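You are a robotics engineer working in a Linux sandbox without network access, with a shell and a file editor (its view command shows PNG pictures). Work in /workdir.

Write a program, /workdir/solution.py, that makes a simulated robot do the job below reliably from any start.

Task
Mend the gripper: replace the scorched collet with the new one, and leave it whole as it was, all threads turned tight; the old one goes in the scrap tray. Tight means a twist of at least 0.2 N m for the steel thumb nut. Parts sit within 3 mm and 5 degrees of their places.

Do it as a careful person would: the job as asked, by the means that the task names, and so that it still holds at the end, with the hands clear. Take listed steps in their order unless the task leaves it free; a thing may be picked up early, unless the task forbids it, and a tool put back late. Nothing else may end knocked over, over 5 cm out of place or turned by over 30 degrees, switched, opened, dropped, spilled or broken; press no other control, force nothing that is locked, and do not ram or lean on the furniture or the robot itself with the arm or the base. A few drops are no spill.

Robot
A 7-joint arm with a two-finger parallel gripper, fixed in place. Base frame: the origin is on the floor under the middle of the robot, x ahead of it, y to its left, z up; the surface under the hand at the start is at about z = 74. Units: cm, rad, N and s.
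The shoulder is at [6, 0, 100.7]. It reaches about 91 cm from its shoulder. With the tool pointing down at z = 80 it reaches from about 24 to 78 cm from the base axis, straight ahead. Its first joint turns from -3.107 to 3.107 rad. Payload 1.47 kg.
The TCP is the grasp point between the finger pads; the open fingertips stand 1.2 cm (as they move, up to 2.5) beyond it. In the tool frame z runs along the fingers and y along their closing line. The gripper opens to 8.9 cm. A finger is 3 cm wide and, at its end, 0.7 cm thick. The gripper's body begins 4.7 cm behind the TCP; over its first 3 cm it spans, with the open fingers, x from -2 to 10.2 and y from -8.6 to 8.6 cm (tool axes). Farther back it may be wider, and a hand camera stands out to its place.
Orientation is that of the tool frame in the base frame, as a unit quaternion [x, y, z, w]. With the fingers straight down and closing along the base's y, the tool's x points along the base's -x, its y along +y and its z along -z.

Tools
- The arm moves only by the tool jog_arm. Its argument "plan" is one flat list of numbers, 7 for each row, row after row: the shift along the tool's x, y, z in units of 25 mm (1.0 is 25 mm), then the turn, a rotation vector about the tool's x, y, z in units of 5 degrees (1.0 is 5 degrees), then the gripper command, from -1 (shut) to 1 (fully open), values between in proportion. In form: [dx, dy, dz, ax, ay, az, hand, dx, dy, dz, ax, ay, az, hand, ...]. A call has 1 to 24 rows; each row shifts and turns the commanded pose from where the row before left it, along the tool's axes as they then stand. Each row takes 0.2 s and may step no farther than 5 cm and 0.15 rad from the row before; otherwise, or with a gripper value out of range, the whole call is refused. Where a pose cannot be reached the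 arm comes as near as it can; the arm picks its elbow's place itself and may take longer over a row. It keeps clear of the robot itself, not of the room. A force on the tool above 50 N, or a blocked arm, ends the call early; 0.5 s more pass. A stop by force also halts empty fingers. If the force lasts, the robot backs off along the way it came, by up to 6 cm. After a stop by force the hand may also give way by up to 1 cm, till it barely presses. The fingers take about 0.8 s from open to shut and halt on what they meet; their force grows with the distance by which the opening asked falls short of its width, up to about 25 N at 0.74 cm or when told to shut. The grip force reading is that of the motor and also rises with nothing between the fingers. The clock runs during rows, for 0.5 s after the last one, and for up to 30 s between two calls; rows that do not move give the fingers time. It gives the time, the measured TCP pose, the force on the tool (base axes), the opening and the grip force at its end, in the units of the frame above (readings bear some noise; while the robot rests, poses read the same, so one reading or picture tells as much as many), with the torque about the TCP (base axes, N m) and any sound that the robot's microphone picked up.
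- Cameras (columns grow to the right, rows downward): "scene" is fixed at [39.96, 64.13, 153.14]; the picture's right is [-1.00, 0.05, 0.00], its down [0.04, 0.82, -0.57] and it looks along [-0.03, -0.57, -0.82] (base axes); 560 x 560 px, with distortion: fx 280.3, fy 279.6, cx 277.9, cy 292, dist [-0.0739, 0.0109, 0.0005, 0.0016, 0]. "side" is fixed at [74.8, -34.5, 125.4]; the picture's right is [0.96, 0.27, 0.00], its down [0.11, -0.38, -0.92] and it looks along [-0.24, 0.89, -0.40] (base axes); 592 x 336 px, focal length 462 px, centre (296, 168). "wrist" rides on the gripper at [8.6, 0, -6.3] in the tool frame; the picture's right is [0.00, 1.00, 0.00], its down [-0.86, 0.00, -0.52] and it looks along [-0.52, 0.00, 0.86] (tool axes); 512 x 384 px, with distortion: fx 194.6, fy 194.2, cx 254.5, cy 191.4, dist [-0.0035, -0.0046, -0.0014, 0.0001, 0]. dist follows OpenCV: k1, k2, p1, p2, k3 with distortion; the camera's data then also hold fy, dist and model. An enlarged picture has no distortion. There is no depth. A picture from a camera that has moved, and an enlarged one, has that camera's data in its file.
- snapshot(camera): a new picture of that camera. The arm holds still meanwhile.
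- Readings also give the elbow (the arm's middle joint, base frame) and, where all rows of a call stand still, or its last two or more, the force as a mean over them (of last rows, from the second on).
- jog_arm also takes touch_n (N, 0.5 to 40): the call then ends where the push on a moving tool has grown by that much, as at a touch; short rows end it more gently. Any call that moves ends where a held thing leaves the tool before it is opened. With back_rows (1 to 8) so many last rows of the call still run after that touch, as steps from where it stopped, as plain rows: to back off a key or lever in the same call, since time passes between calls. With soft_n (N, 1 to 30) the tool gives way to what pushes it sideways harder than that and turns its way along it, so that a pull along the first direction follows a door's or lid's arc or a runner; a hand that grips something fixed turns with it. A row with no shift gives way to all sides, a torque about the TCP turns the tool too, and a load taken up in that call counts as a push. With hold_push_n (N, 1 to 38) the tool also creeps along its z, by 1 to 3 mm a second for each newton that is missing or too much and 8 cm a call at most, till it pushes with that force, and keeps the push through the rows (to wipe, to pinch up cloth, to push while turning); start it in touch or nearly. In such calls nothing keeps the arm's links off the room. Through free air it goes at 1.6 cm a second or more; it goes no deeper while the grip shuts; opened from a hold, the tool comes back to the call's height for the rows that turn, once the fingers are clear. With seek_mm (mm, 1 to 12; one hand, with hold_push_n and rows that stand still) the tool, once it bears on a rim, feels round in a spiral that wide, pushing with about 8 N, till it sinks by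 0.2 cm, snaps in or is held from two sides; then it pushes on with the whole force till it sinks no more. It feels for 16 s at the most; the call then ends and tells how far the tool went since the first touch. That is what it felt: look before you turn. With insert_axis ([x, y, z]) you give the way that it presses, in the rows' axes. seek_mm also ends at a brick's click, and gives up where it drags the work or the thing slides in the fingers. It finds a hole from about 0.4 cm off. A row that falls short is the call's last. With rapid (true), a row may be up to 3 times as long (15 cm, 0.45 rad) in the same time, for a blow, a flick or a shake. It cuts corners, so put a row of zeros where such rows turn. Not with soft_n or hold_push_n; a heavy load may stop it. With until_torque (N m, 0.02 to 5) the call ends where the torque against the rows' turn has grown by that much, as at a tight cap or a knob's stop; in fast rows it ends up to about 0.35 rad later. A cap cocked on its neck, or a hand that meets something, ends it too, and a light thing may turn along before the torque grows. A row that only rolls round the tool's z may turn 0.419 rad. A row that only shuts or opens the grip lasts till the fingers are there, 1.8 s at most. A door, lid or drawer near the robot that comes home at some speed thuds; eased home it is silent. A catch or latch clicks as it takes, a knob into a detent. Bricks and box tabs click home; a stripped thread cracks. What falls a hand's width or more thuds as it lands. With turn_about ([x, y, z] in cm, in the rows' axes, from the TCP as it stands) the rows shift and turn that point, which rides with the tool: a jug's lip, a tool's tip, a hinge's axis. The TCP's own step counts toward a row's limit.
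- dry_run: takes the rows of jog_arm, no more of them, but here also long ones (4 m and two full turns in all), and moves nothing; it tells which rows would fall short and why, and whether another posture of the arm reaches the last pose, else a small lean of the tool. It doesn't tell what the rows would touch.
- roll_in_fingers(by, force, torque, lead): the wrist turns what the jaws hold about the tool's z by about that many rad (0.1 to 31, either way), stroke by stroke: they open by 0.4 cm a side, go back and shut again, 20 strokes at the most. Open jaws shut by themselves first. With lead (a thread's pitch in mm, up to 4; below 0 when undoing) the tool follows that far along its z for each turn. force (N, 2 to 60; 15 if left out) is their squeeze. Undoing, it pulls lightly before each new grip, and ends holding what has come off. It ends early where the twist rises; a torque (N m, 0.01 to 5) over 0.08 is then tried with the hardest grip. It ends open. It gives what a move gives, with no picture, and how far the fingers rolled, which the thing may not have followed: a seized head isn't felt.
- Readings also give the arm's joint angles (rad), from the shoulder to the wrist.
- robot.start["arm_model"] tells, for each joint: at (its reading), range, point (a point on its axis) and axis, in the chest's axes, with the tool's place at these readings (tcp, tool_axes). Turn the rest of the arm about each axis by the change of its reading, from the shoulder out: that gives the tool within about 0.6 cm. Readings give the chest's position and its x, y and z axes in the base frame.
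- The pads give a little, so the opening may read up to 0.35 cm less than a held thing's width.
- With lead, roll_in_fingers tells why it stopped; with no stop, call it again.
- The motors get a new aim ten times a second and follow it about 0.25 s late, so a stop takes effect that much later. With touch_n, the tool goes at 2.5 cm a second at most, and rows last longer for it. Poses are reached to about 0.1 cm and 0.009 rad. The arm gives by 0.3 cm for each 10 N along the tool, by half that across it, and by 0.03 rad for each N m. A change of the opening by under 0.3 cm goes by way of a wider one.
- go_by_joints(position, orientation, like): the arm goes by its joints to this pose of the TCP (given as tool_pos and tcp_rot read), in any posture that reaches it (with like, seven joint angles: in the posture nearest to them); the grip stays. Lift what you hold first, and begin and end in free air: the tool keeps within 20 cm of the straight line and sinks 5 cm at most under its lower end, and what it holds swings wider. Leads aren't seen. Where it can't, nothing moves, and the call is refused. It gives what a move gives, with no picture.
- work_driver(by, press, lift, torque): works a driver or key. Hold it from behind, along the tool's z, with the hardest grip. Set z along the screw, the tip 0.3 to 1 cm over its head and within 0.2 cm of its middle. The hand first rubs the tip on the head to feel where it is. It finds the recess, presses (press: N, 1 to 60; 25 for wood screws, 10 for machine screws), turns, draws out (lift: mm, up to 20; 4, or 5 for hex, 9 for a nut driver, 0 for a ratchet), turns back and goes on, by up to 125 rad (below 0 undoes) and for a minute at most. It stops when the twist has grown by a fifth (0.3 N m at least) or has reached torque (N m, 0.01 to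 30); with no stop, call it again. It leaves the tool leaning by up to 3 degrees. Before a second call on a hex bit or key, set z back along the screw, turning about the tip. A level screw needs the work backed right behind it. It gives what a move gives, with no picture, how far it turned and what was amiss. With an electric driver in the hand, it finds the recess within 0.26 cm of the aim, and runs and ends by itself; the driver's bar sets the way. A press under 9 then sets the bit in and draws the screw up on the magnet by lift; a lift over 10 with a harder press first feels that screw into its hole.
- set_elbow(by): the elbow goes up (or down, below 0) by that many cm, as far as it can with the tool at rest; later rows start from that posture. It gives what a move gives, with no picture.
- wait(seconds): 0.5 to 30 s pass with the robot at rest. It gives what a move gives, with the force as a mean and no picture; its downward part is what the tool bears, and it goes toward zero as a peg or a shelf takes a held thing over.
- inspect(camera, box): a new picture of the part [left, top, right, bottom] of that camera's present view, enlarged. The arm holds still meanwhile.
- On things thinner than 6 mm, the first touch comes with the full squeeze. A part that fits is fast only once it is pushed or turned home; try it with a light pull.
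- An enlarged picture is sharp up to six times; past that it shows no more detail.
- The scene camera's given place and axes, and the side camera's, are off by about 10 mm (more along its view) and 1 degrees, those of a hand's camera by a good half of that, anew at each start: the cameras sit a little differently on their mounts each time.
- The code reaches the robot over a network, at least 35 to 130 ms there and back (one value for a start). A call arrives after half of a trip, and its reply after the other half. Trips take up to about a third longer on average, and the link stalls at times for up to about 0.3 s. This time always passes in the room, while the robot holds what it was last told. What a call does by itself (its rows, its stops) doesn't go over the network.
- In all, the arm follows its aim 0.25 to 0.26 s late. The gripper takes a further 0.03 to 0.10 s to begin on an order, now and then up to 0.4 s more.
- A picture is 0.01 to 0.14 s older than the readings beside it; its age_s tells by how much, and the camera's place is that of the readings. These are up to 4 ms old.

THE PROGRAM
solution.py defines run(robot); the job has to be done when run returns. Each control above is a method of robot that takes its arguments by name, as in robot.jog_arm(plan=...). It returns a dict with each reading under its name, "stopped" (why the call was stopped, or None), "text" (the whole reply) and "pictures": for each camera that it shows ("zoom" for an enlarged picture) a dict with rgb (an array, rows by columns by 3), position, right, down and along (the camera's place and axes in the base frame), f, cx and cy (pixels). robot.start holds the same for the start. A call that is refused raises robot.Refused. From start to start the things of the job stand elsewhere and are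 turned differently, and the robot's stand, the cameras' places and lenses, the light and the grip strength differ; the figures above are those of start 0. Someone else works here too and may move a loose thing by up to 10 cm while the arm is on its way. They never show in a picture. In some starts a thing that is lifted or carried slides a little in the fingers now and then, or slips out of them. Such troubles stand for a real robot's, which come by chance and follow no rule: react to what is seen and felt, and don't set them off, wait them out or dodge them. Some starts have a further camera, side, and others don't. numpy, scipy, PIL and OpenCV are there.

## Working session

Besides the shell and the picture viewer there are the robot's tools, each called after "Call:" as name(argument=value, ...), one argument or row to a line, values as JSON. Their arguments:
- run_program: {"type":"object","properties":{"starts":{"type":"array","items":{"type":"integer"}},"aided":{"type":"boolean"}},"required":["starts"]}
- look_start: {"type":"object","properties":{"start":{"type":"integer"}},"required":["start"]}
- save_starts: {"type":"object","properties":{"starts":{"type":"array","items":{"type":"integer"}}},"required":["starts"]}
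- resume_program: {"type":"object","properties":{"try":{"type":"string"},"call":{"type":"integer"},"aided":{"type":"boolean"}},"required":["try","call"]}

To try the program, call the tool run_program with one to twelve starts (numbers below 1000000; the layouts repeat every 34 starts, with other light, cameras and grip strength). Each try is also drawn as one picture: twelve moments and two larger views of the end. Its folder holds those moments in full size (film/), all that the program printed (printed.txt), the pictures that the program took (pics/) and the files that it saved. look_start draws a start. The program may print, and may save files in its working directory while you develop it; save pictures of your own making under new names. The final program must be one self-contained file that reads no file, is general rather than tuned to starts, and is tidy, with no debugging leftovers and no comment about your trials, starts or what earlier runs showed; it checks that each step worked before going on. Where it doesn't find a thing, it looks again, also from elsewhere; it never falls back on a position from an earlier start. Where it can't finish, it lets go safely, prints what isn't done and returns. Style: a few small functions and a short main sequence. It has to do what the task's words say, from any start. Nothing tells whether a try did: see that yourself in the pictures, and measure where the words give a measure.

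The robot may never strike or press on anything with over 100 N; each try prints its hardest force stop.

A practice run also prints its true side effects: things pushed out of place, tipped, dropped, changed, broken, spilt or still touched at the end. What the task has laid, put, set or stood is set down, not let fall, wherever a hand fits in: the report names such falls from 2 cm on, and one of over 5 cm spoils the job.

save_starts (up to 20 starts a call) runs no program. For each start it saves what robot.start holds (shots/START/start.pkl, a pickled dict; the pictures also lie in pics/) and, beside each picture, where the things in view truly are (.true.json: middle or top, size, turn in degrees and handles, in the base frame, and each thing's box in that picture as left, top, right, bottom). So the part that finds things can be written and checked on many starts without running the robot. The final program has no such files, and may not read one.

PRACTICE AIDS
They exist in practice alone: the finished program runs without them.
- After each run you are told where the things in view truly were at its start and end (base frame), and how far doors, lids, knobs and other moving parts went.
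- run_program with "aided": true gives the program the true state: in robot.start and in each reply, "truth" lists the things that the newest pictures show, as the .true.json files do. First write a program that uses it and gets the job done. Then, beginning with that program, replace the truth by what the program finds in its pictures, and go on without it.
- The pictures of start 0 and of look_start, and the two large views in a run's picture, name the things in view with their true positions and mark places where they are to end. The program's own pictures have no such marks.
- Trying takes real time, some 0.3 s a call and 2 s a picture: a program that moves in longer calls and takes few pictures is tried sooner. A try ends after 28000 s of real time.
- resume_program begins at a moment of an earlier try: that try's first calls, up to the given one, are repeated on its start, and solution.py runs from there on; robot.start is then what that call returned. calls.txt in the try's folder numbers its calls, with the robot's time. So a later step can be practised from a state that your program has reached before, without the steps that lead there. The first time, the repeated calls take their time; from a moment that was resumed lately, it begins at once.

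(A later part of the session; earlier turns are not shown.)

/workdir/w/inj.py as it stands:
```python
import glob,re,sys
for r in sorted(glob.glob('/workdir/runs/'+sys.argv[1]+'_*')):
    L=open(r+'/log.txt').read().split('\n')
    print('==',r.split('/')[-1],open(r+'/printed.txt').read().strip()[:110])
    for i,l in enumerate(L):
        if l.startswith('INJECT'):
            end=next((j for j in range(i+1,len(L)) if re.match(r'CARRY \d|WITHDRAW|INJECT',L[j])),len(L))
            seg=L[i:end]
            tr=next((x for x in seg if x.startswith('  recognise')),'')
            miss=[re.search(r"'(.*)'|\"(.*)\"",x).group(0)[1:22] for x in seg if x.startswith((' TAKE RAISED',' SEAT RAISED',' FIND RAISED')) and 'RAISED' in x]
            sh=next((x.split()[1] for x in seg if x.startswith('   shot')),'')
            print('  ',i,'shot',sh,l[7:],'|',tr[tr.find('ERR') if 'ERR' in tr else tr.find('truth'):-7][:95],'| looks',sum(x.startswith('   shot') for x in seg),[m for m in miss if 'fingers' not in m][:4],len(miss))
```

Call:
run_program(
  starts=[1,24,25,27,29,30,31,32,33,5,6,7],
  aided=true,
)

```text
start 1: the program ran to its end; ended at 1499 s after 730 calls; force stops 0; side effects: none; picture: runs/025_start1/film.png
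truly, at the start (base frame, cm): collet middle [60.5, -9.6, 81.8], turned -90.0 degrees; new collet middle [71.0, -11.0, 76.0], turned 139.0 degrees; collet middle [60.5, -16.8, 81.8], turned -90.0 degrees; collet middle [60.5, -20.4, 81.8], turned -90.0 degrees; silver keeper plate middle [60.5, -15.0, 80.6], turned -90.0 degrees; black stripper plate middle [60.5, -15.0, 83.4], turned -90.0 degrees; white spacer middle [60.5, -6.2, 82.0], turned -90.0 degrees; steel thumb nut middle [60.5, -6.2, 84.5], turned -90.0 degrees; steel thumb nut middle [60.5, -23.8, 84.5], turned -90.0 degrees; scorched collet middle [60.5, -13.2, 81.8], turned -90.0 degrees; scrap top [62.1, 6.3, 74.4], turned -100.0 degrees
truly, at the end (base frame, cm): collet middle [60.5, -9.6, 81.8], turned -90.0 degrees; new collet middle [60.6, -13.1, 81.8], turned -118.0 degrees; collet middle [60.5, -16.8, 81.8], turned -90.0 degrees; collet middle [60.5, -20.4, 81.8], turned -90.0 degrees; silver keeper plate middle [60.5, -15.0, 80.6], turned -90.0 degrees; black stripper plate middle [60.5, -15.0, 83.4], turned -90.0 degrees; white spacer middle [60.5, -6.2, 82.0], turned -89.0 degrees; steel thumb nut middle [60.5, -6.2, 84.6], turned -158.0 degrees; steel thumb nut middle [60.5, -23.8, 84.6], turned -174.0 degrees; scorched collet middle [62.0, 6.3, 76.4], turned -173.0 degrees; scrap top [62.1, 6.3, 74.4], turned -100.0 degrees; scrap tray middle [62.1, 6.3, 75.5], turned -100.0 degrees; leaflet middle [90.4, -14.4, 87.3], turned -80.0 degrees

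start 24: the program ran to its end; ended at 1406 s after 666 calls; force stops 0; side effects: none; picture: runs/025_start24/film.png
truly, at the start (base frame, cm): collet middle [53.1, 39.5, 81.8], turned -45.0 degrees; new collet middle [54.1, 50.2, 76.0], turned 153.0 degrees; collet middle [58.2, 34.4, 81.8], turned -45.0 degrees; collet middle [60.7, 31.9, 81.8], turned -45.0 degrees; silver keeper plate middle [56.9, 35.7, 80.6], turned -45.0 degrees; black stripper plate middle [56.9, 35.7, 83.4], turned -45.0 degrees; white spacer middle [63.1, 29.5, 82.0], turned -45.0 degrees; steel thumb nut middle [50.7, 41.9, 84.5], turned -45.0 degrees; steel thumb nut middle [63.1, 29.5, 84.5], turned -45.0 degrees; scorched collet middle [55.6, 37.0, 81.8], turned -45.0 degrees; scrap top [39.1, 58.7, 74.4], turned -53.0 degrees
truly, at the end (base frame, cm): collet middle [53.1, 39.5, 81.8], turned -45.0 degrees; new collet middle [55.6, 36.9, 81.8], turned -130.0 degrees; collet middle [58.2, 34.4, 81.8], turned -45.0 degrees; collet middle [60.7, 31.9, 81.8], turned -45.0 degrees; silver keeper plate middle [57.0, 35.7, 80.6], turned -45.0 degrees; black stripper plate middle [56.9, 35.8, 83.4], turned -45.0 degrees; white spacer middle [50.7, 42.0, 82.0], turned -112.0 degrees; white spacer middle [63.2, 29.5, 82.0], turned -158.0 degrees; steel thumb nut middle [50.7, 41.9, 84.6], turned -136.0 degrees; steel thumb nut middle [63.1, 29.5, 84.6], turned -133.0 degrees; scorched collet middle [39.0, 58.7, 76.4], turned -119.0 degrees; scrap top [39.1, 58.7, 74.4], turned -53.0 degrees; scrap tray middle [39.1, 58.7, 75.5], turned -53.0 degrees

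start 25: the program ran to its end; ended at 2546 s after 1096 calls; force stops 0; side effects: none; picture: runs/025_start25/film.png
truly, at the start (base frame, cm): collet middle [56.6, 43.1, 81.8], turned -45.0 degrees; new collet middle [77.3, 27.8, 76.0], turned 88.0 degrees; collet middle [61.7, 38.0, 81.8], turned -45.0 degrees; collet middle [64.3, 35.4, 81.8], turned -45.0 degrees; silver keeper plate middle [60.5, 39.2, 80.6], turned -45.0 degrees; black stripper plate middle [60.5, 39.2, 83.4], turned -45.0 degrees; white spacer middle [66.7, 33.0, 82.0], turned -45.0 degrees; steel thumb nut middle [54.2, 45.5, 84.5], turned -45.0 degrees; steel thumb nut middle [66.7, 33.0, 84.5], turned -45.0 degrees; scorched collet middle [59.2, 40.5, 81.8], turned -45.0 degrees; scrap top [40.9, 65.0, 74.4], turned -55.0 degrees
truly, at the end (base frame, cm): collet middle [56.6, 43.1, 81.8], turned -45.0 degrees; new collet middle [59.2, 40.6, 81.8], turned -58.0 degrees; collet middle [61.7, 38.0, 81.8], turned -45.0 degrees; collet middle [64.3, 35.4, 81.8], turned -45.0 degrees; silver keeper plate middle [60.4, 39.2, 80.6], turned -45.0 degrees; black stripper plate middle [60.5, 39.2, 83.4], turned -45.0 degrees; white spacer middle [54.2, 45.4, 82.0], turned -21.0 degrees; white spacer middle [66.7, 33.0, 82.0], turned -67.0 degrees; steel thumb nut middle [54.2, 45.5, 84.6], turned -137.0 degrees; steel thumb nut middle [66.7, 33.0, 84.6], turned -36.0 degrees; scorched collet middle [41.2, 65.7, 76.4], turned -118.0 degrees; scrap top [40.8, 65.0, 74.4], turned -55.0 degrees; scrap tray middle [40.8, 65.0, 75.5], turned -55.0 degrees

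start 27: the program ran to its end; ended at 779 s after 328 calls; force stops 0; side effects: cg scorched was dropped, not set down; picture: runs/025_start27/film.png
truly, at the start (base frame, cm): collet middle [60.5, -14.6, 81.8], turned -90.0 degrees; new collet middle [46.4, -36.1, 76.0], turned 3.0 degrees; collet middle [60.5, -21.8, 81.8], turned -90.0 degrees; collet middle [60.5, -25.4, 81.8], turned -90.0 degrees; silver keeper plate middle [60.5, -20.0, 80.6], turned -90.0 degrees; black stripper plate middle [60.5, -20.0, 83.4], turned -90.0 degrees; white spacer middle [60.5, -11.2, 82.0], turned -90.0 degrees; white spacer middle [60.5, -28.8, 82.0], turned -90.0 degrees; steel thumb nut middle [60.5, -11.2, 84.5], turned -90.0 degrees; steel thumb nut middle [60.5, -28.8, 84.5], turned -90.0 degrees; scorched collet middle [60.5, -18.2, 81.8], turned -90.0 degrees; scrap top [68.8, 10.8, 74.4], turned -103.0 degrees; scrap tray middle [68.8, 10.8, 75.5], turned -103.0 degrees
truly, at the end (base frame, cm): collet middle [60.5, -14.6, 81.8], turned -90.0 degrees; new collet middle [46.4, -36.1, 76.0], turned 3.0 degrees; collet middle [60.5, -21.8, 81.8], turned -90.0 degrees; collet middle [60.5, -25.4, 81.8], turned -90.0 degrees; silver keeper plate middle [46.5, 15.5, 74.4], turned -90.0 degrees; black stripper plate middle [38.0, -16.5, 74.4], turned -90.0 degrees; white spacer middle [56.5, 15.5, 75.0], turned -163.0 degrees; white spacer middle [48.1, -45.6, 75.0], turned -47.0 degrees; steel thumb nut middle [40.0, -51.1, 74.7], turned 127.0 degrees; steel thumb nut middle [35.7, -39.6, 74.7], turned 144.0 degrees; scorched collet middle [36.2, -16.1, 76.1], turned -73.0 degrees; scrap top [68.8, 10.8, 74.4], turned -103.0 degrees
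Stopped: the scorched collet can't be found. Not done: change collet, put together, tighten nuts, check.

start 29: the program ran to its end; ended at 1180 s after 589 calls; force stops 0; side effects: none; picture: runs/025_start29/film.png
truly, at the start (base frame, cm): collet middle [53.1, 46.6, 81.8], turned -45.0 degrees; new collet middle [73.1, 38.1, 76.0], turned 30.0 degrees; collet middle [58.2, 41.5, 81.8], turned -45.0 degrees; collet middle [60.7, 39.0, 81.8], turned -45.0 degrees; silver keeper plate middle [56.9, 42.8, 80.6], turned -45.0 degrees; black stripper plate middle [56.9, 42.8, 83.4], turned -45.0 degrees; white spacer middle [50.7, 49.0, 82.0], turned -45.0 degrees; white spacer middle [63.1, 36.6, 82.0], turned -45.0 degrees; steel thumb nut middle [50.7, 49.0, 84.5], turned -45.0 degrees; steel thumb nut middle [63.1, 36.6, 84.5], turned -45.0 degrees; scorched collet middle [55.6, 44.1, 81.8], turned -45.0 degrees; scrap top [45.3, 63.8, 74.4], turned -73.0 degrees
truly, at the end (base frame, cm): collet middle [53.1, 46.6, 81.8], turned -45.0 degrees; new collet middle [55.6, 44.1, 81.8], turned 142.0 degrees; collet middle [58.2, 41.5, 81.8], turned -45.0 degrees; collet middle [60.8, 39.0, 81.8], turned -45.0 degrees; silver keeper plate middle [56.9, 42.7, 80.6], turned -45.0 degrees; black stripper plate middle [56.9, 42.9, 83.4], turned -45.0 degrees; white spacer middle [50.7, 49.1, 82.0], turned -45.0 degrees; white spacer middle [63.2, 36.5, 82.0], turned -45.0 degrees; steel thumb nut middle [50.7, 49.0, 84.6], turned -137.0 degrees; steel thumb nut middle [63.1, 36.6, 84.6], turned -131.0 degrees; scorched collet middle [45.8, 64.4, 76.4], turned -121.0 degrees; scrap top [45.3, 63.8, 74.4], turned -73.0 degrees; scrap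 tray middle [45.3, 63.8, 75.5], turned -73.0 degrees

start 30: the program ran to its end; ended at 1402 s after 664 calls; force stops 0; side effects: none; picture: runs/025_start30/film.png
truly, at the start (base frame, cm): collet middle [53.1, 46.6, 81.8], turned -45.0 degrees; new collet middle [35.6, 41.2, 76.0], turned -51.0 degrees; collet middle [58.2, 41.5, 81.8], turned -45.0 degrees; collet middle [60.7, 39.0, 81.8], turned -45.0 degrees; silver keeper plate middle [56.9, 42.8, 80.6], turned -45.0 degrees; black stripper plate middle [56.9, 42.8, 83.4], turned -45.0 degrees; white spacer middle [50.7, 49.0, 82.0], turned -45.0 degrees; steel thumb nut middle [50.7, 49.0, 84.5], turned -45.0 degrees; steel thumb nut middle [63.1, 36.6, 84.5], turned -45.0 degrees; scorched collet middle [55.6, 44.1, 81.8], turned -45.0 degrees; scrap top [34.6, 62.4, 74.4], turned -42.0 degrees
truly, at the end (base frame, cm): collet middle [53.1, 46.6, 81.8], turned -45.0 degrees; new collet middle [55.7, 44.0, 81.8], turned 170.0 degrees; collet middle [58.2, 41.5, 81.8], turned -45.0 degrees; collet middle [60.8, 39.0, 81.8], turned -45.0 degrees; silver keeper plate middle [57.0, 42.8, 80.6], turned -45.0 degrees; black stripper plate middle [57.0, 42.8, 83.4], turned -45.0 degrees; white spacer middle [50.7, 49.0, 82.0], turned -83.0 degrees; steel thumb nut middle [50.7, 49.0, 84.6], turned 132.0 degrees; steel thumb nut middle [63.1, 36.6, 84.6], turned -11.0 degrees; scorched collet middle [34.7, 62.5, 76.4], turned 66.0 degrees; scrap top [34.6, 62.4, 74.4], turned -42.0 degrees; scrap tray middle [34.6, 62.4, 75.5], turned -42.0 degrees

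start 31: the program ran to its end; ended at 1417 s after 720 calls; force stops 0; side effects: none; picture: runs/025_start31/film.png
truly, at the start (base frame, cm): collet middle [53.1, 39.5, 81.8], turned -45.0 degrees; new collet middle [40.9, 38.2, 76.0], turned -100.0 degrees; collet middle [58.2, 34.4, 81.8], turned -45.0 degrees; collet middle [60.7, 31.9, 81.8], turned -45.0 degrees; silver keeper plate middle [56.9, 35.7, 80.6], turned -45.0 degrees; black stripper plate middle [56.9, 35.7, 83.4], turned -45.0 degrees; white spacer middle [50.7, 41.9, 82.0], turned -45.0 degrees; white spacer middle [63.1, 29.5, 82.0], turned -45.0 degrees; steel thumb nut middle [50.7, 41.9, 84.5], turned -45.0 degrees; steel thumb nut middle [63.1, 29.5, 84.5], turned -45.0 degrees; scorched collet middle [55.6, 37.0, 81.8], turned -45.0 degrees; scrap top [32.2, 54.7, 74.4], turned -27.0 degrees
truly, at the end (base frame, cm): collet middle [53.1, 39.5, 81.8], turned -45.0 degrees; new collet middle [55.6, 37.0, 81.8], turned 48.0 degrees; collet middle [58.2, 34.4, 81.8], turned -45.0 degrees; collet middle [60.7, 31.9, 81.8], turned -45.0 degrees; silver keeper plate middle [56.9, 35.7, 80.6], turned -45.0 degrees; black stripper plate middle [56.9, 35.7, 83.4], turned -45.0 degrees; white spacer middle [50.6, 41.9, 82.0], turned -25.0 degrees; white spacer middle [63.1, 29.5, 82.0], turned -45.0 degrees; steel thumb nut middle [50.7, 41.9, 84.6], turned -17.0 degrees; steel thumb nut middle [63.1, 29.5, 84.6], turned -127.0 degrees; scorched collet middle [32.2, 54.7, 76.4], turned 64.0 degrees; scrap top [32.2, 54.7, 74.4], turned -27.0 degrees; scrap tray middle [32.2, 54.7, 75.5], turned -27.0 degrees

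start 32: the program ran to its end; ended at 1731 s after 825 calls; force stops 0; side effects: none; picture: runs/025_start32/film.png
truly, at the start (base frame, cm): collet middle [60.2, 32.5, 81.8], turned -45.0 degrees; new collet middle [80.3, 16.1, 76.0], turned -144.0 degrees; collet middle [65.3, 27.4, 81.8], turned -45.0 degrees; collet middle [67.8, 24.8, 81.8], turned -45.0 degrees; silver keeper plate middle [64.0, 28.6, 80.6], turned -45.0 degrees; black stripper plate middle [64.0, 28.6, 83.4], turned -45.0 degrees; white spacer middle [57.8, 34.9, 82.0], turned -45.0 degrees; steel thumb nut middle [57.8, 34.9, 84.5], turned -45.0 degrees; steel thumb nut middle [70.2, 22.4, 84.5], turned -45.0 degrees; scorched collet middle [62.7, 29.9, 81.8], turned -45.0 degrees; scrap top [42.4, 51.6, 74.4], turned -61.0 degrees
truly, at the end (base frame, cm): collet middle [60.2, 32.5, 81.8], turned -45.0 degrees; new collet middle [62.8, 30.0, 81.8], turned 9.0 degrees; collet middle [65.3, 27.4, 81.8], turned -45.0 degrees; collet middle [67.8, 24.8, 81.8], turned -45.0 degrees; silver keeper plate middle [64.1, 28.6, 80.6], turned -45.0 degrees; black stripper plate middle [64.1, 28.6, 83.4], turned -45.0 degrees; white spacer middle [57.8, 34.9, 82.0], turned 100.0 degrees; steel thumb nut middle [57.8, 34.9, 84.6], turned -22.0 degrees; steel thumb nut middle [70.2, 22.4, 84.6], turned 90.0 degrees; scorched collet middle [42.4, 51.6, 76.4], turned -3.0 degrees; scrap top [42.4, 51.6, 74.4], turned -61.0 degrees; scrap tray middle [42.4, 51.6, 75.5], turned -61.0 degrees

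start 33: the program ran to its end; ended at 1584 s after 745 calls; force stops 0; side effects: none; picture: runs/025_start33/film.png
truly, at the start (base frame, cm): collet middle [60.2, 32.5, 81.8], turned -45.0 degrees; new collet middle [73.7, 29.7, 76.0], turned -1.0 degrees; collet middle [65.3, 27.4, 81.8], turned -45.0 degrees; collet middle [67.8, 24.8, 81.8], turned -45.0 degrees; silver keeper plate middle [64.0, 28.6, 80.6], turned -45.0 degrees; black stripper plate middle [64.0, 28.6, 83.4], turned -45.0 degrees; white spacer middle [57.8, 34.9, 82.0], turned -45.0 degrees; white spacer middle [70.2, 22.4, 82.0], turned -45.0 degrees; steel thumb nut middle [57.8, 34.9, 84.5], turned -45.0 degrees; steel thumb nut middle [70.2, 22.4, 84.5], turned -45.0 degrees; scorched collet middle [62.7, 29.9, 81.8], turned -45.0 degrees; scrap top [55.3, 53.7, 74.4], turned -44.0 degrees
truly, at the end (base frame, cm): collet middle [60.2, 32.4, 81.8], turned -45.0 degrees; new collet middle [62.8, 29.9, 81.8], turned 167.0 degrees; collet middle [65.3, 27.4, 81.8], turned -45.0 degrees; collet middle [67.8, 24.8, 81.8], turned -45.0 degrees; silver keeper plate middle [64.0, 28.7, 80.6], turned -45.0 degrees; black stripper plate middle [64.1, 28.6, 83.4], turned -45.0 degrees; white spacer middle [57.8, 34.8, 82.0], turned -157.0 degrees; white spacer middle [70.2, 22.4, 82.0], turned 55.0 degrees; steel thumb nut middle [57.8, 34.9, 84.6], turned 153.0 degrees; steel thumb nut middle [70.2, 22.4, 84.6], turned -132.0 degrees; scorched collet middle [55.4, 53.8, 76.4], turned -132.0 degrees; scrap top [55.3, 53.7, 74.4], turned -44.0 degrees; scrap tray middle [55.3, 53.7, 75.5], turned -44.0 degrees

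start 5: the program ran to its end; ended at 1328 s after 636 calls; force stops 0; side effects: none; picture: runs/025_start5/film.png
truly, at the start (base frame, cm): collet middle [60.5, -4.6, 81.8], turned -90.0 degrees; new collet middle [74.1, -20.8, 76.0], turned -122.0 degrees; collet middle [60.5, -11.8, 81.8], turned -90.0 degrees; collet middle [60.5, -15.4, 81.8], turned -90.0 degrees; silver keeper plate middle [60.5, -10.0, 80.6], turned -90.0 degrees; black stripper plate middle [60.5, -10.0, 83.4], turned -90.0 degrees; white spacer middle [60.5, -1.2, 82.0], turned -90.0 degrees; white spacer middle [60.5, -18.8, 82.0], turned -90.0 degrees; steel thumb nut middle [60.5, -1.2, 84.5], turned -90.0 degrees; steel thumb nut middle [60.5, -18.8, 84.5], turned -90.0 degrees; scorched collet middle [60.5, -8.2, 81.8], turned -90.0 degrees; scrap top [53.8, 16.7, 74.4], turned -98.0 degrees; scrap tray middle [53.8, 16.7, 75.5], turned -98.0 degrees
truly, at the end (base frame, cm): collet middle [60.5, -4.6, 81.8], turned -90.0 degrees; new collet middle [60.6, -8.2, 81.8], turned 43.0 degrees; collet middle [60.5, -11.8, 81.8], turned -90.0 degrees; collet middle [60.5, -15.4, 81.8], turned -90.0 degrees; silver keeper plate middle [60.6, -10.0, 80.6], turned -90.0 degrees; black stripper plate middle [60.6, -10.0, 83.4], turned -90.0 degrees; white spacer middle [60.5, -1.2, 82.0], turned -21.0 degrees; white spacer middle [60.6, -18.8, 82.0], turned -90.0 degrees; steel thumb nut middle [60.5, -1.2, 84.6], turned 175.0 degrees; steel thumb nut middle [60.5, -18.8, 84.6], turned -177.0 degrees; scorched collet middle [53.8, 16.8, 76.4], turned -161.0 degrees; scrap top [53.8, 16.7, 74.4], turned -98.0 degrees; scrap tray middle [53.8, 16.7, 75.5],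 turned -98.0 degrees

start 6: the program ran to its end; ended at 1864 s after 859 calls; force stops 0; side effects: none; picture: runs/025_start6/film.png
truly, at the start (base frame, cm): collet middle [53.1, 46.6, 81.8], turned -45.0 degrees; new collet middle [63.5, 47.3, 76.0], turned -4.0 degrees; collet middle [58.2, 41.5, 81.8], turned -45.0 degrees; collet middle [60.7, 39.0, 81.8], turned -45.0 degrees; silver keeper plate middle [56.9, 42.8, 80.6], turned -45.0 degrees; black stripper plate middle [56.9, 42.8, 83.4], turned -45.0 degrees; white spacer middle [63.1, 36.6, 82.0], turned -45.0 degrees; steel thumb nut middle [50.7, 49.0, 84.5], turned -45.0 degrees; steel thumb nut middle [63.1, 36.6, 84.5], turned -45.0 degrees; scorched collet middle [55.6, 44.1, 81.8], turned -45.0 degrees; scrap top [40.2, 59.7, 74.4], turned -63.0 degrees
truly, at the end (base frame, cm): collet middle [53.1, 46.6, 81.8], turned -45.0 degrees; new collet middle [55.6, 44.1, 81.8], turned 30.0 degrees; collet middle [58.2, 41.5, 81.8], turned -45.0 degrees; collet middle [60.7, 38.9, 81.8], turned -45.0 degrees; silver keeper plate middle [56.9, 42.8, 80.6], turned -45.0 degrees; black stripper plate middle [56.9, 42.8, 83.4], turned -45.0 degrees; white spacer middle [63.2, 36.6, 82.0], turned -53.0 degrees; steel thumb nut middle [50.7, 49.0, 84.6], turned -15.0 degrees; steel thumb nut middle [63.1, 36.6, 84.6], turned -52.0 degrees; scorched collet middle [40.1, 59.7, 76.4], turned -120.0 degrees; scrap top [40.2, 59.7, 74.4], turned -63.0 degrees; scrap tray middle [40.2, 59.7, 75.5], turned -63.0 degrees

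start 7: the program ran to its end; ended at 1368 s after 671 calls; force stops 0; side effects: none; picture: runs/025_start7/film.png
truly, at the start (base frame, cm): collet middle [60.5, -14.6, 81.8], turned -90.0 degrees; new collet middle [57.9, -37.4, 76.0], turned 109.0 degrees; collet middle [60.5, -21.8, 81.8], turned -90.0 degrees; collet middle [60.5, -25.4, 81.8], turned -90.0 degrees; silver keeper plate middle [60.5, -20.0, 80.6], turned -90.0 degrees; black stripper plate middle [60.5, -20.0, 83.4], turned -90.0 degrees; white spacer middle [60.5, -11.2, 82.0], turned -90.0 degrees; white spacer middle [60.5, -28.8, 82.0], turned -90.0 degrees; steel thumb nut middle [60.5, -11.2, 84.5], turned -90.0 degrees; steel thumb nut middle [60.5, -28.8, 84.5], turned -90.0 degrees; scorched collet middle [60.5, -18.2, 81.8], turned -90.0 degrees; scrap top [53.1, 8.2, 74.4], turned -62.0 degrees
truly, at the end (base frame, cm): collet middle [60.5, -14.6, 81.8], turned -90.0 degrees; new collet middle [60.5, -18.1, 81.8], turned -114.0 degrees; collet middle [60.5, -21.8, 81.8], turned -90.0 degrees; collet middle [60.5, -25.4, 81.8], turned -90.0 degrees; silver keeper plate middle [60.6, -20.0, 80.6], turned -90.0 degrees; black stripper plate middle [60.5, -20.0, 83.4], turned -90.0 degrees; white spacer middle [60.6, -11.2, 82.0], turned -57.0 degrees; white spacer middle [60.5, -28.7, 82.0], turned -112.0 degrees; steel thumb nut middle [60.5, -11.2, 84.6], turned -72.0 degrees; steel thumb nut middle [60.5, -28.8, 84.6], turned -179.0 degrees; scorched collet middle [53.1, 8.2, 76.4], turned -170.0 degrees; scrap top [53.1, 8.2, 74.4], turned -62.0 degrees; scrap tray middle [53.1, 8.2, 75.5], turned -62.0 degrees; leaflet middle [89.9, -11.3, 87.3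], turned -72.0 degrees
```

```bash
cd /workdir; cp -r src src_025; python3 w/inj.py 025 | sed 's/truth \[.*\] |/|/' | cut -c1-200; echo; grep -c "  UNWIND" runs/025_*/log.txt | tr '\n' ' '; grep -h "RAISED" runs/025_*/log.txt | grep -v "fingers are empty" | sort | uniq -c
```

```text
== 025_start1 
   257 shot 19 thumb nut local [-8.77 -6.03 14.35] | | looks 5 [] 0
   385 shot 24 stripper plate local [ -0.11 -10.    13.73] | ERR [ 0.08  0.02 -0.03] yaw -85.0 tilt 0 | looks 3 [] 0
   492 shot 27 spacer local [-8.78 -0.   12.1 ] | ERR [-0.01  0.01 -0.01] yaw -88.0 tilt 0 | looks 1 [] 1
   550 shot 28 keeper plate local [ 0.15 -8.01 13.73] | ERR [ 0.04  0.03 -0.02] yaw -83.0 tilt 180 | looks 3 [] 0
   684 shot 34 new collet local [-3.99 10.53 15.6 ] | ERR [ 0.02  0.   -0.02] yaw 119.0 tilt 0 | looks 3 [] 1
   767 shot 39 keeper plate local [ 5.98 -9.58  6.45] | ERR [ 0.03  0.   -0.02] yaw -90.0 tilt 180 | looks 4 [] 1
   922 shot 48 spacer local [  8.8  -10.     7.37] | | looks 6 [] 1
   1069 shot 56 stripper plate local [  0.   -10.     8.97] | ERR [ 0.05  0.05 -0.03] yaw -90.0 tilt 0 | looks 4 [] 1
== 025_start24 
   287 shot 19 stripper plate local [ 0.11 -6.01 13.72] | | looks 4 [] 0
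   362 shot 23 spacer local [  8.72 -10.     7.46] | ERR [ 0.02 -0.08  0.  ] yaw -46.0 tilt 0 | looks 2 [] 0
   425 shot 25 spacer local [-8.79 -2.   14.9 ] | ERR [-0.01 -0.05 -0.  ] yaw -17.0 tilt 0 | looks 1 [] 0
   610 shot 32 keeper plate local [ -0.   -10.     8.96] | ERR [-0.02  0.   -0.01] yaw -45.0 tilt 0 | looks 4 [] 1
   711 shot 38 spacer local [-8.78 -4.   14.9 ] | | looks 7 [] 1
   854 shot 47 spacer local [ 8.93 -4.02 14.9 ] | | looks 7 [] 1
== 025_start25 
   170 shot 19 thumb nut local [ 8.89 -6.03 14.36] | | looks 6 [] 0
   415 shot 25 thumb nut local [-8.82 -8.03 14.36] | | looks 6 [] 0
   620 shot 31 spacer local [ 8.95 -4.02 14.9 ] | | looks 10 [] 1
   858 shot 41 keeper plate local [ 0.22 -8.   13.72] | ERR [-0.    0.09  0.02] yaw -45.0 tilt 0 | looks 3 [] 0
   995 shot 47 new collet local [ 3.27  3.04 16.9 ] | | looks 47 [] 1
   1460 shot 96 keeper plate local [-9.35 -9.51  6.49] | ERR [ 2.56 -2.49  0.02] yaw -45.0 tilt 0 | looks 6 [] 1
   1581 shot 104 spacer local [-8.79 -2.   14.9 ] | | looks 18 [] 1
   1812 shot 124 spacer local [  8.8  -10.     7.37] | | looks 5 [] 1
   1921 shot 131 stripper plate local [ -0.   -10.     8.96] | ERR [-0.08  0.08  0.01] yaw -45.0 tilt 0 | looks 4 [] 1
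   2124 shot 140 thumb nut local [ 8.87 -8.01 14.35] | | looks 10 [] 1
== 025_start27 Stopped: the scorched collet can't be found. Not done: change collet, put together, tighten nuts, check.
   293 shot 21 stripper plate local [ 0.13 -6.03 13.74] | | looks 4 [] 0
   456 shot 25 scorched collet local [-1.63 -4.03 15.6 ] | | looks 19 ['the scorched collet c'] 1
== 025_start29 
   575 shot 31 keeper plate local [ 4.36 -9.97  6.66] | ERR [-2.51  2.45  0.02] yaw -44.0 tilt 0 | looks 6 [] 1
== 025_start30 
   163 shot 19 thumb nut local [ 8.83 -9.98 10.2 ] | | looks 6 [] 0
   460 shot 25 spacer local [ 8.84 -2.01 14.9 ] | | looks 8 [] 0
   712 shot 36 new collet local [ -1.8  -10.    10.93] | ERR [ 0.04 -0.04 -0.01] yaw -150.0 tilt 0 | looks 3 [] 1
   791 shot 41 keeper plate local [ -0. -10.   9.] | ERR [-0.03  0.05 -0.01] yaw -45.0 tilt 0 | looks 6 [] 1
   899 shot 49 spacer local [ -8.8  -10.     9.25] | ERR [-0.06 -0.   -0.  ] yaw -44.0 tilt 0 | looks 3 [] 1
== 025_start31 
   301 shot 19 stripper plate local [ -0.02 -10.    13.71] | ERR [0.01 0.09 0.02] yaw -43.0 tilt 0 | looks 3 [] 0
   405 shot 22 spacer local [-8.85  0.   14.9 ] | ERR [0.02 0.03 0.03] yaw -13.0 tilt 0 | looks 1 [] 1
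   541 shot 26 new collet local [-9.82 -9.43  8.61] | | looks 7 [] 1
   1033 shot 55 thumb nut local [ -8.8  -10.    12.28] | | looks 5 [] 1
== 025_start32 
   164 shot 19 thumb nut local [ 8.84 -6.08 14.36] | | looks 10 [] 0
   484 shot 31 spacer local [-8.74  0.   14.9 ] | ERR [-0.02 -0.03 -0.  ] yaw -43.0 tilt 0 | looks 1 [] 1
   543 shot 32 keeper plate local [  0.11 -10.    13.74] | | looks 6 [] 0
   656 shot 38 scorched collet local [-1.52 -6.02 15.6 ] | | looks 6 [] 0
   799 shot 48 new collet local [-1.72 -8.01 15.6 ] | ERR [ 0.04 -0.01 -0.01] yaw 148.0 tilt 0 | looks 3 [] 1
   927 shot 56 spacer local [-22.41 -12.5    6.6 ] | ERR [-0.   -0.04  0.  ] yaw -128.0 tilt 0 | looks 8 [] 2
   1213 shot 72 thumb nut local [ -8.8 -10.    7. ] | | looks 8 [] 1
== 025_start33 
   278 shot 19 stripper plate local [ 17.06 -15.56   5.41] | ERR [ 2.43 -2.6   0.01] yaw -47.0 tilt 0 | looks 4 [] 0
   350 shot 23 spacer local [ 8.91 -2.02 14.9 ] | | looks 13 [] 0
   561 shot 36 spacer local [-12.4   -7.98   7.59] | | looks 4 [] 0
   649 shot 40 keeper plate local [ -0.03 -10.    13.73] | ERR [-0.22 -0.17  0.02] yaw -46.0 tilt 0 | looks 5 [] 0
   828 shot 50 new collet local [-1.68 -4.02 15.6 ] | | looks 7 [] 1
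   1067 shot 65 spacer local [-25.48  -3.02  10.57] | ERR [ 0.01 -0.07  0.03] yaw -10.0 tilt 0 | looks 3 [] 1
   1203 shot 73 thumb nut local [-11.81 -16.22   6.05] | | looks 5 [] 1
== 025_start5 
   308 shot 19 spacer local [ 8.79  0.   13.34] | ERR [0.03 0.02 0.04] yaw -90.0 tilt 0 | looks 1 [] 1
   370 shot 20 spacer local [-19.63 -16.12   7.38] | | looks 5 [] 0
   492 shot 25 keeper plate local [-0.01  0.   12.15] | ERR [0.   0.03 0.03] yaw -90.0 tilt 0 | looks 1 [] 1
   738 shot 37 spacer local [-8.79 -8.   14.9 ] | | looks 5 [] 1
   945 shot 50 thumb nut local [26.37 -5.07  8.07] | | looks 3 [] 1
== 025_start6 
   255 shot 19 thumb nut local [ -8.83 -10.04  14.36] | | looks 4 [] 0
   355 shot 23 stripper plate local [ 0.1  -8.   13.74] | ERR [ 0.05  0.12 -0.55] yaw -45.0 tilt 14 | looks 8 [] 0
   503 shot 31 spacer local [-8.72  0.   13.72] | ERR [-0.04 -0.03  0.04] yaw -48.0 tilt 0 | looks 1 [] 1
   640 shot 35 new collet local [-5.08  4.43 16.9 ] | | looks 7 [] 0
   823 shot 44 keeper plate local [ 19.78 -12.58   6.63] | ERR [-2.52  2.49  0.03] yaw -45.0 tilt 0 | looks 5 [] 1
   917 shot 51 spacer local [-10.59 -10.1    7.26] | | looks 9 [] 1
   1194 shot 65 stripper plate local [ 0.02 -8.   13.7 ] | ERR [-0.02  0.1   0.02] yaw -49.0 tilt 0 | looks 4 [] 1
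   1299 shot 71 thumb nut local [ -8.8  -10.    14.35] | | looks 7 [] 1
   1536 shot 80 thumb nut local [ 10.44 -22.45   3.78] | | looks 8 [] 1
== 025_start7 
   276 shot 21 thumb nut local [ -8.87 -10.05  12.66] | | looks 2 [] 0
   372 shot 23 spacer local [ 8.93 -8.03 14.9 ] | | looks 9 [] 0
   528 shot 32 spacer local [-8.64 -6.01 14.9 ] | | looks 26 [] 0

runs/025_start1/log.txt:17 runs/025_start24/log.txt:8 runs/025_start25/log.txt:18 runs/025_start27/log.txt:6 runs/025_start29/log.txt:7 runs/025_start30/log.txt:9 runs/025_start31/log.txt:9 runs/025_start32/log.txt:11 runs/025_start33/log.txt:7 runs/025_start5/log.txt:8 runs/025_start6/log.txt:12 runs/025_start7/log.txt:8       2    FEEL RAISED Missed("the arm doesn't get there")
      1  FIND RAISED Trouble("the scorched collet can't be found")
      1  SET_DOWN RAISED Missed("the arm doesn't get there")
      1  SET_RIGHT RAISED Missed("the arm doesn't get there")
      1  TAKE RAISED Missed('the stripper plate is no longer there')
      1 CARRY RAISED Trouble("the scorched collet can't be found")
      1 CHANGE_COLLET RAISED Trouble("the scorched collet can't be found")
```

```bash
cd /workdir && for r in runs/025_*; do echo "== $r"; grep -h "^ DRAG\|^ SET_RIGHT\|^ TAKE [0-9].*\(LYING\|INVERTED\)" $r/log.txt | cut -c2-50 | tr '\n' ';'; echo; done; tac runs/025_start27/log.txt | awk '{print} /^INJECT/{exit}' | tac | grep "INJECT\|sightings.*-> \['\|recognise" | cut -c1-230 | head -12
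```

```text
== runs/025_start1
TAKE 408.1 thumb nut INVERTED;SET_RIGHT 425.9;DRAG 502.8 stripper plate;DRAG 682.0 keeper plate;DRAG 889.8 keeper plate;TAKE 1076.5 spacer LYING;SET_RIGHT 1097.0;DRAG 1199.9 stripper plate;
== runs/025_start24
DRAG 764.0 keeper plate;
== runs/025_start25
TAKE 294.7 thumb nut INVERTED;SET_RIGHT 315.4;TAKE 338.3 thumb nut LYING;SET_RIGHT 357.9;TAKE 567.7 thumb nut INVERTED;SET_RIGHT 585.3;TAKE 607.5 thumb nut LYING;SET_RIGHT 628.1;TAKE 776.5 spacer LYING;TAKE 819.4 spacer LYING;SET_RIGHT 839.7;DRAG 1006.5 keeper plate;TAKE 1486.7 new collet LYING;TAKE 1541.0 new collet LYING;TAKE 1572.8 new collet LYING;SET_RIGHT 1596.1;DRAG 1709.0 keeper plate;TAKE 1912.3 spacer LYING;SET_RIGHT 1932.7;DRAG 2157.0 stripper plate;
== runs/025_start27

== runs/025_start29
DRAG 735.4 keeper plate;
== runs/025_start30
TAKE 287.4 thumb nut INVERTED;SET_RIGHT 305.2;TAKE 326.8 thumb nut LYING;SET_RIGHT 345.4;TAKE 628.0 spacer LYING;SET_RIGHT 647.2;DRAG 919.0 keeper plate;
== runs/025_start31
DRAG 427.1 stripper plate;TAKE 707.2 new collet LYING;TAKE 741.5 new collet LYING;SET_RIGHT 762.3;
== runs/025_start32
DRAG 656.5 keeper plate;DRAG 677.6 keeper plate;TAKE 1093.8 spacer LYING;SET_RIGHT 1115.2;TAKE 1343.4 thumb nut LYING;SET_RIGHT 1366.8;TAKE 1392.4 thumb nut INVERTED;SET_RIGHT 1410.5;TAKE 1432.7 thumb nut LYING;SET_RIGHT 1453.3;
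== runs/025_start33
TAKE 529.3 spacer LYING;TAKE 565.0 spacer LYING;SET_RIGHT 583.5;DRAG 775.6 keeper plate;
== runs/025_start5
TAKE 558.1 spacer LYING;SET_RIGHT 577.5;
== runs/025_start6
DRAG 492.2 stripper plate;DRAG 529.4 stripper plate;TAKE 814.3 new collet LYING;TAKE 853.3 new collet LYING;SET_RIGHT 870.9;TAKE 1098.1 spacer LYING;SET_RIGHT 1120.5;SET_RIGHT RAISED Missed("the arm doesn't get ther;TAKE 1183.6 spacer LYING;SET_RIGHT 1204.9;DRAG 1363.0 stripper plate;TAKE 1497.1 thumb nut INVERTED;SET_RIGHT 1517.5;TAKE 1543.2 thumb nut LYING;SET_RIGHT 1562.2;
== runs/025_start7
TAKE 554.1 spacer LYING;SET_RIGHT 575.1;TAKE 766.1 spacer LYING;SET_RIGHT 783.1;
INJECT scorched collet local [-1.63 -4.03 15.6 ]
  recognise scorched collet [ 56.5  -18.28  79.02][-102.5    0.     0. ] -> -0.00 [ 57.45 -17.07  79.02][-102.5    0.     0. ] truth [([36.2, -16.1, 76.1], -73.0, 90)] (0.1s)
  recognise scorched collet LYING [ 56.5  -18.28  76.47][-102.5    0.     0. ] -> 0.00 [ 54.45 -19.67  76.47][84.6  0.   0. ] truth [([36.2, -16.1, 76.1], -73.0, 90)] (0.8s)
  sightings scorched collet [ 54.52 -19.98  74.02][-89.9   0.    0. ]  -> ['[ 46.85 -34.3   78.02][-89.9   0.    0. ]'] (4.4s)
  recognise scorched collet [ 46.85 -34.3   78.02][-89.9   0.    0. ] -> 0.68 [ 46.07 -35.31  78.02][-89.9   0.    0. ] ERR [  9.87 -19.21  -0.08] yaw -73.0 tilt 90 (0.1s)
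  recognise scorched collet LYING [ 46.85 -34.3   75.47][-89.9   0.    0. ] -> 0.48 [ 46.15 -36.1   75.47][-62.2   0.    0. ] truth [([36.2, -16.1, 76.1], -73.0, 90)] (0.8s)
  sightings scorched collet [ 38.52 -20.02  74.02][-89.9   0.    0. ]  -> ['[ 45.55 -34.41  78.02][-89.9   0.    0. ]'] (4.6s)
  recognise scorched collet [ 45.55 -34.41  78.02][-89.9   0.    0. ] -> 0.66 [ 45.84 -35.39  78.02][-89.9   0.    0. ] ERR [  9.64 -19.29  -0.08] yaw -73.0 tilt 90 (0.0s)
  recognise scorched collet LYING [ 45.55 -34.41  75.47][-89.9   0.    0. ] -> 0.49 [ 46.25 -36.1   75.47][-33.5   0.    0. ] truth [([36.2, -16.1, 76.1], -73.0, 90)] (0.7s)
```

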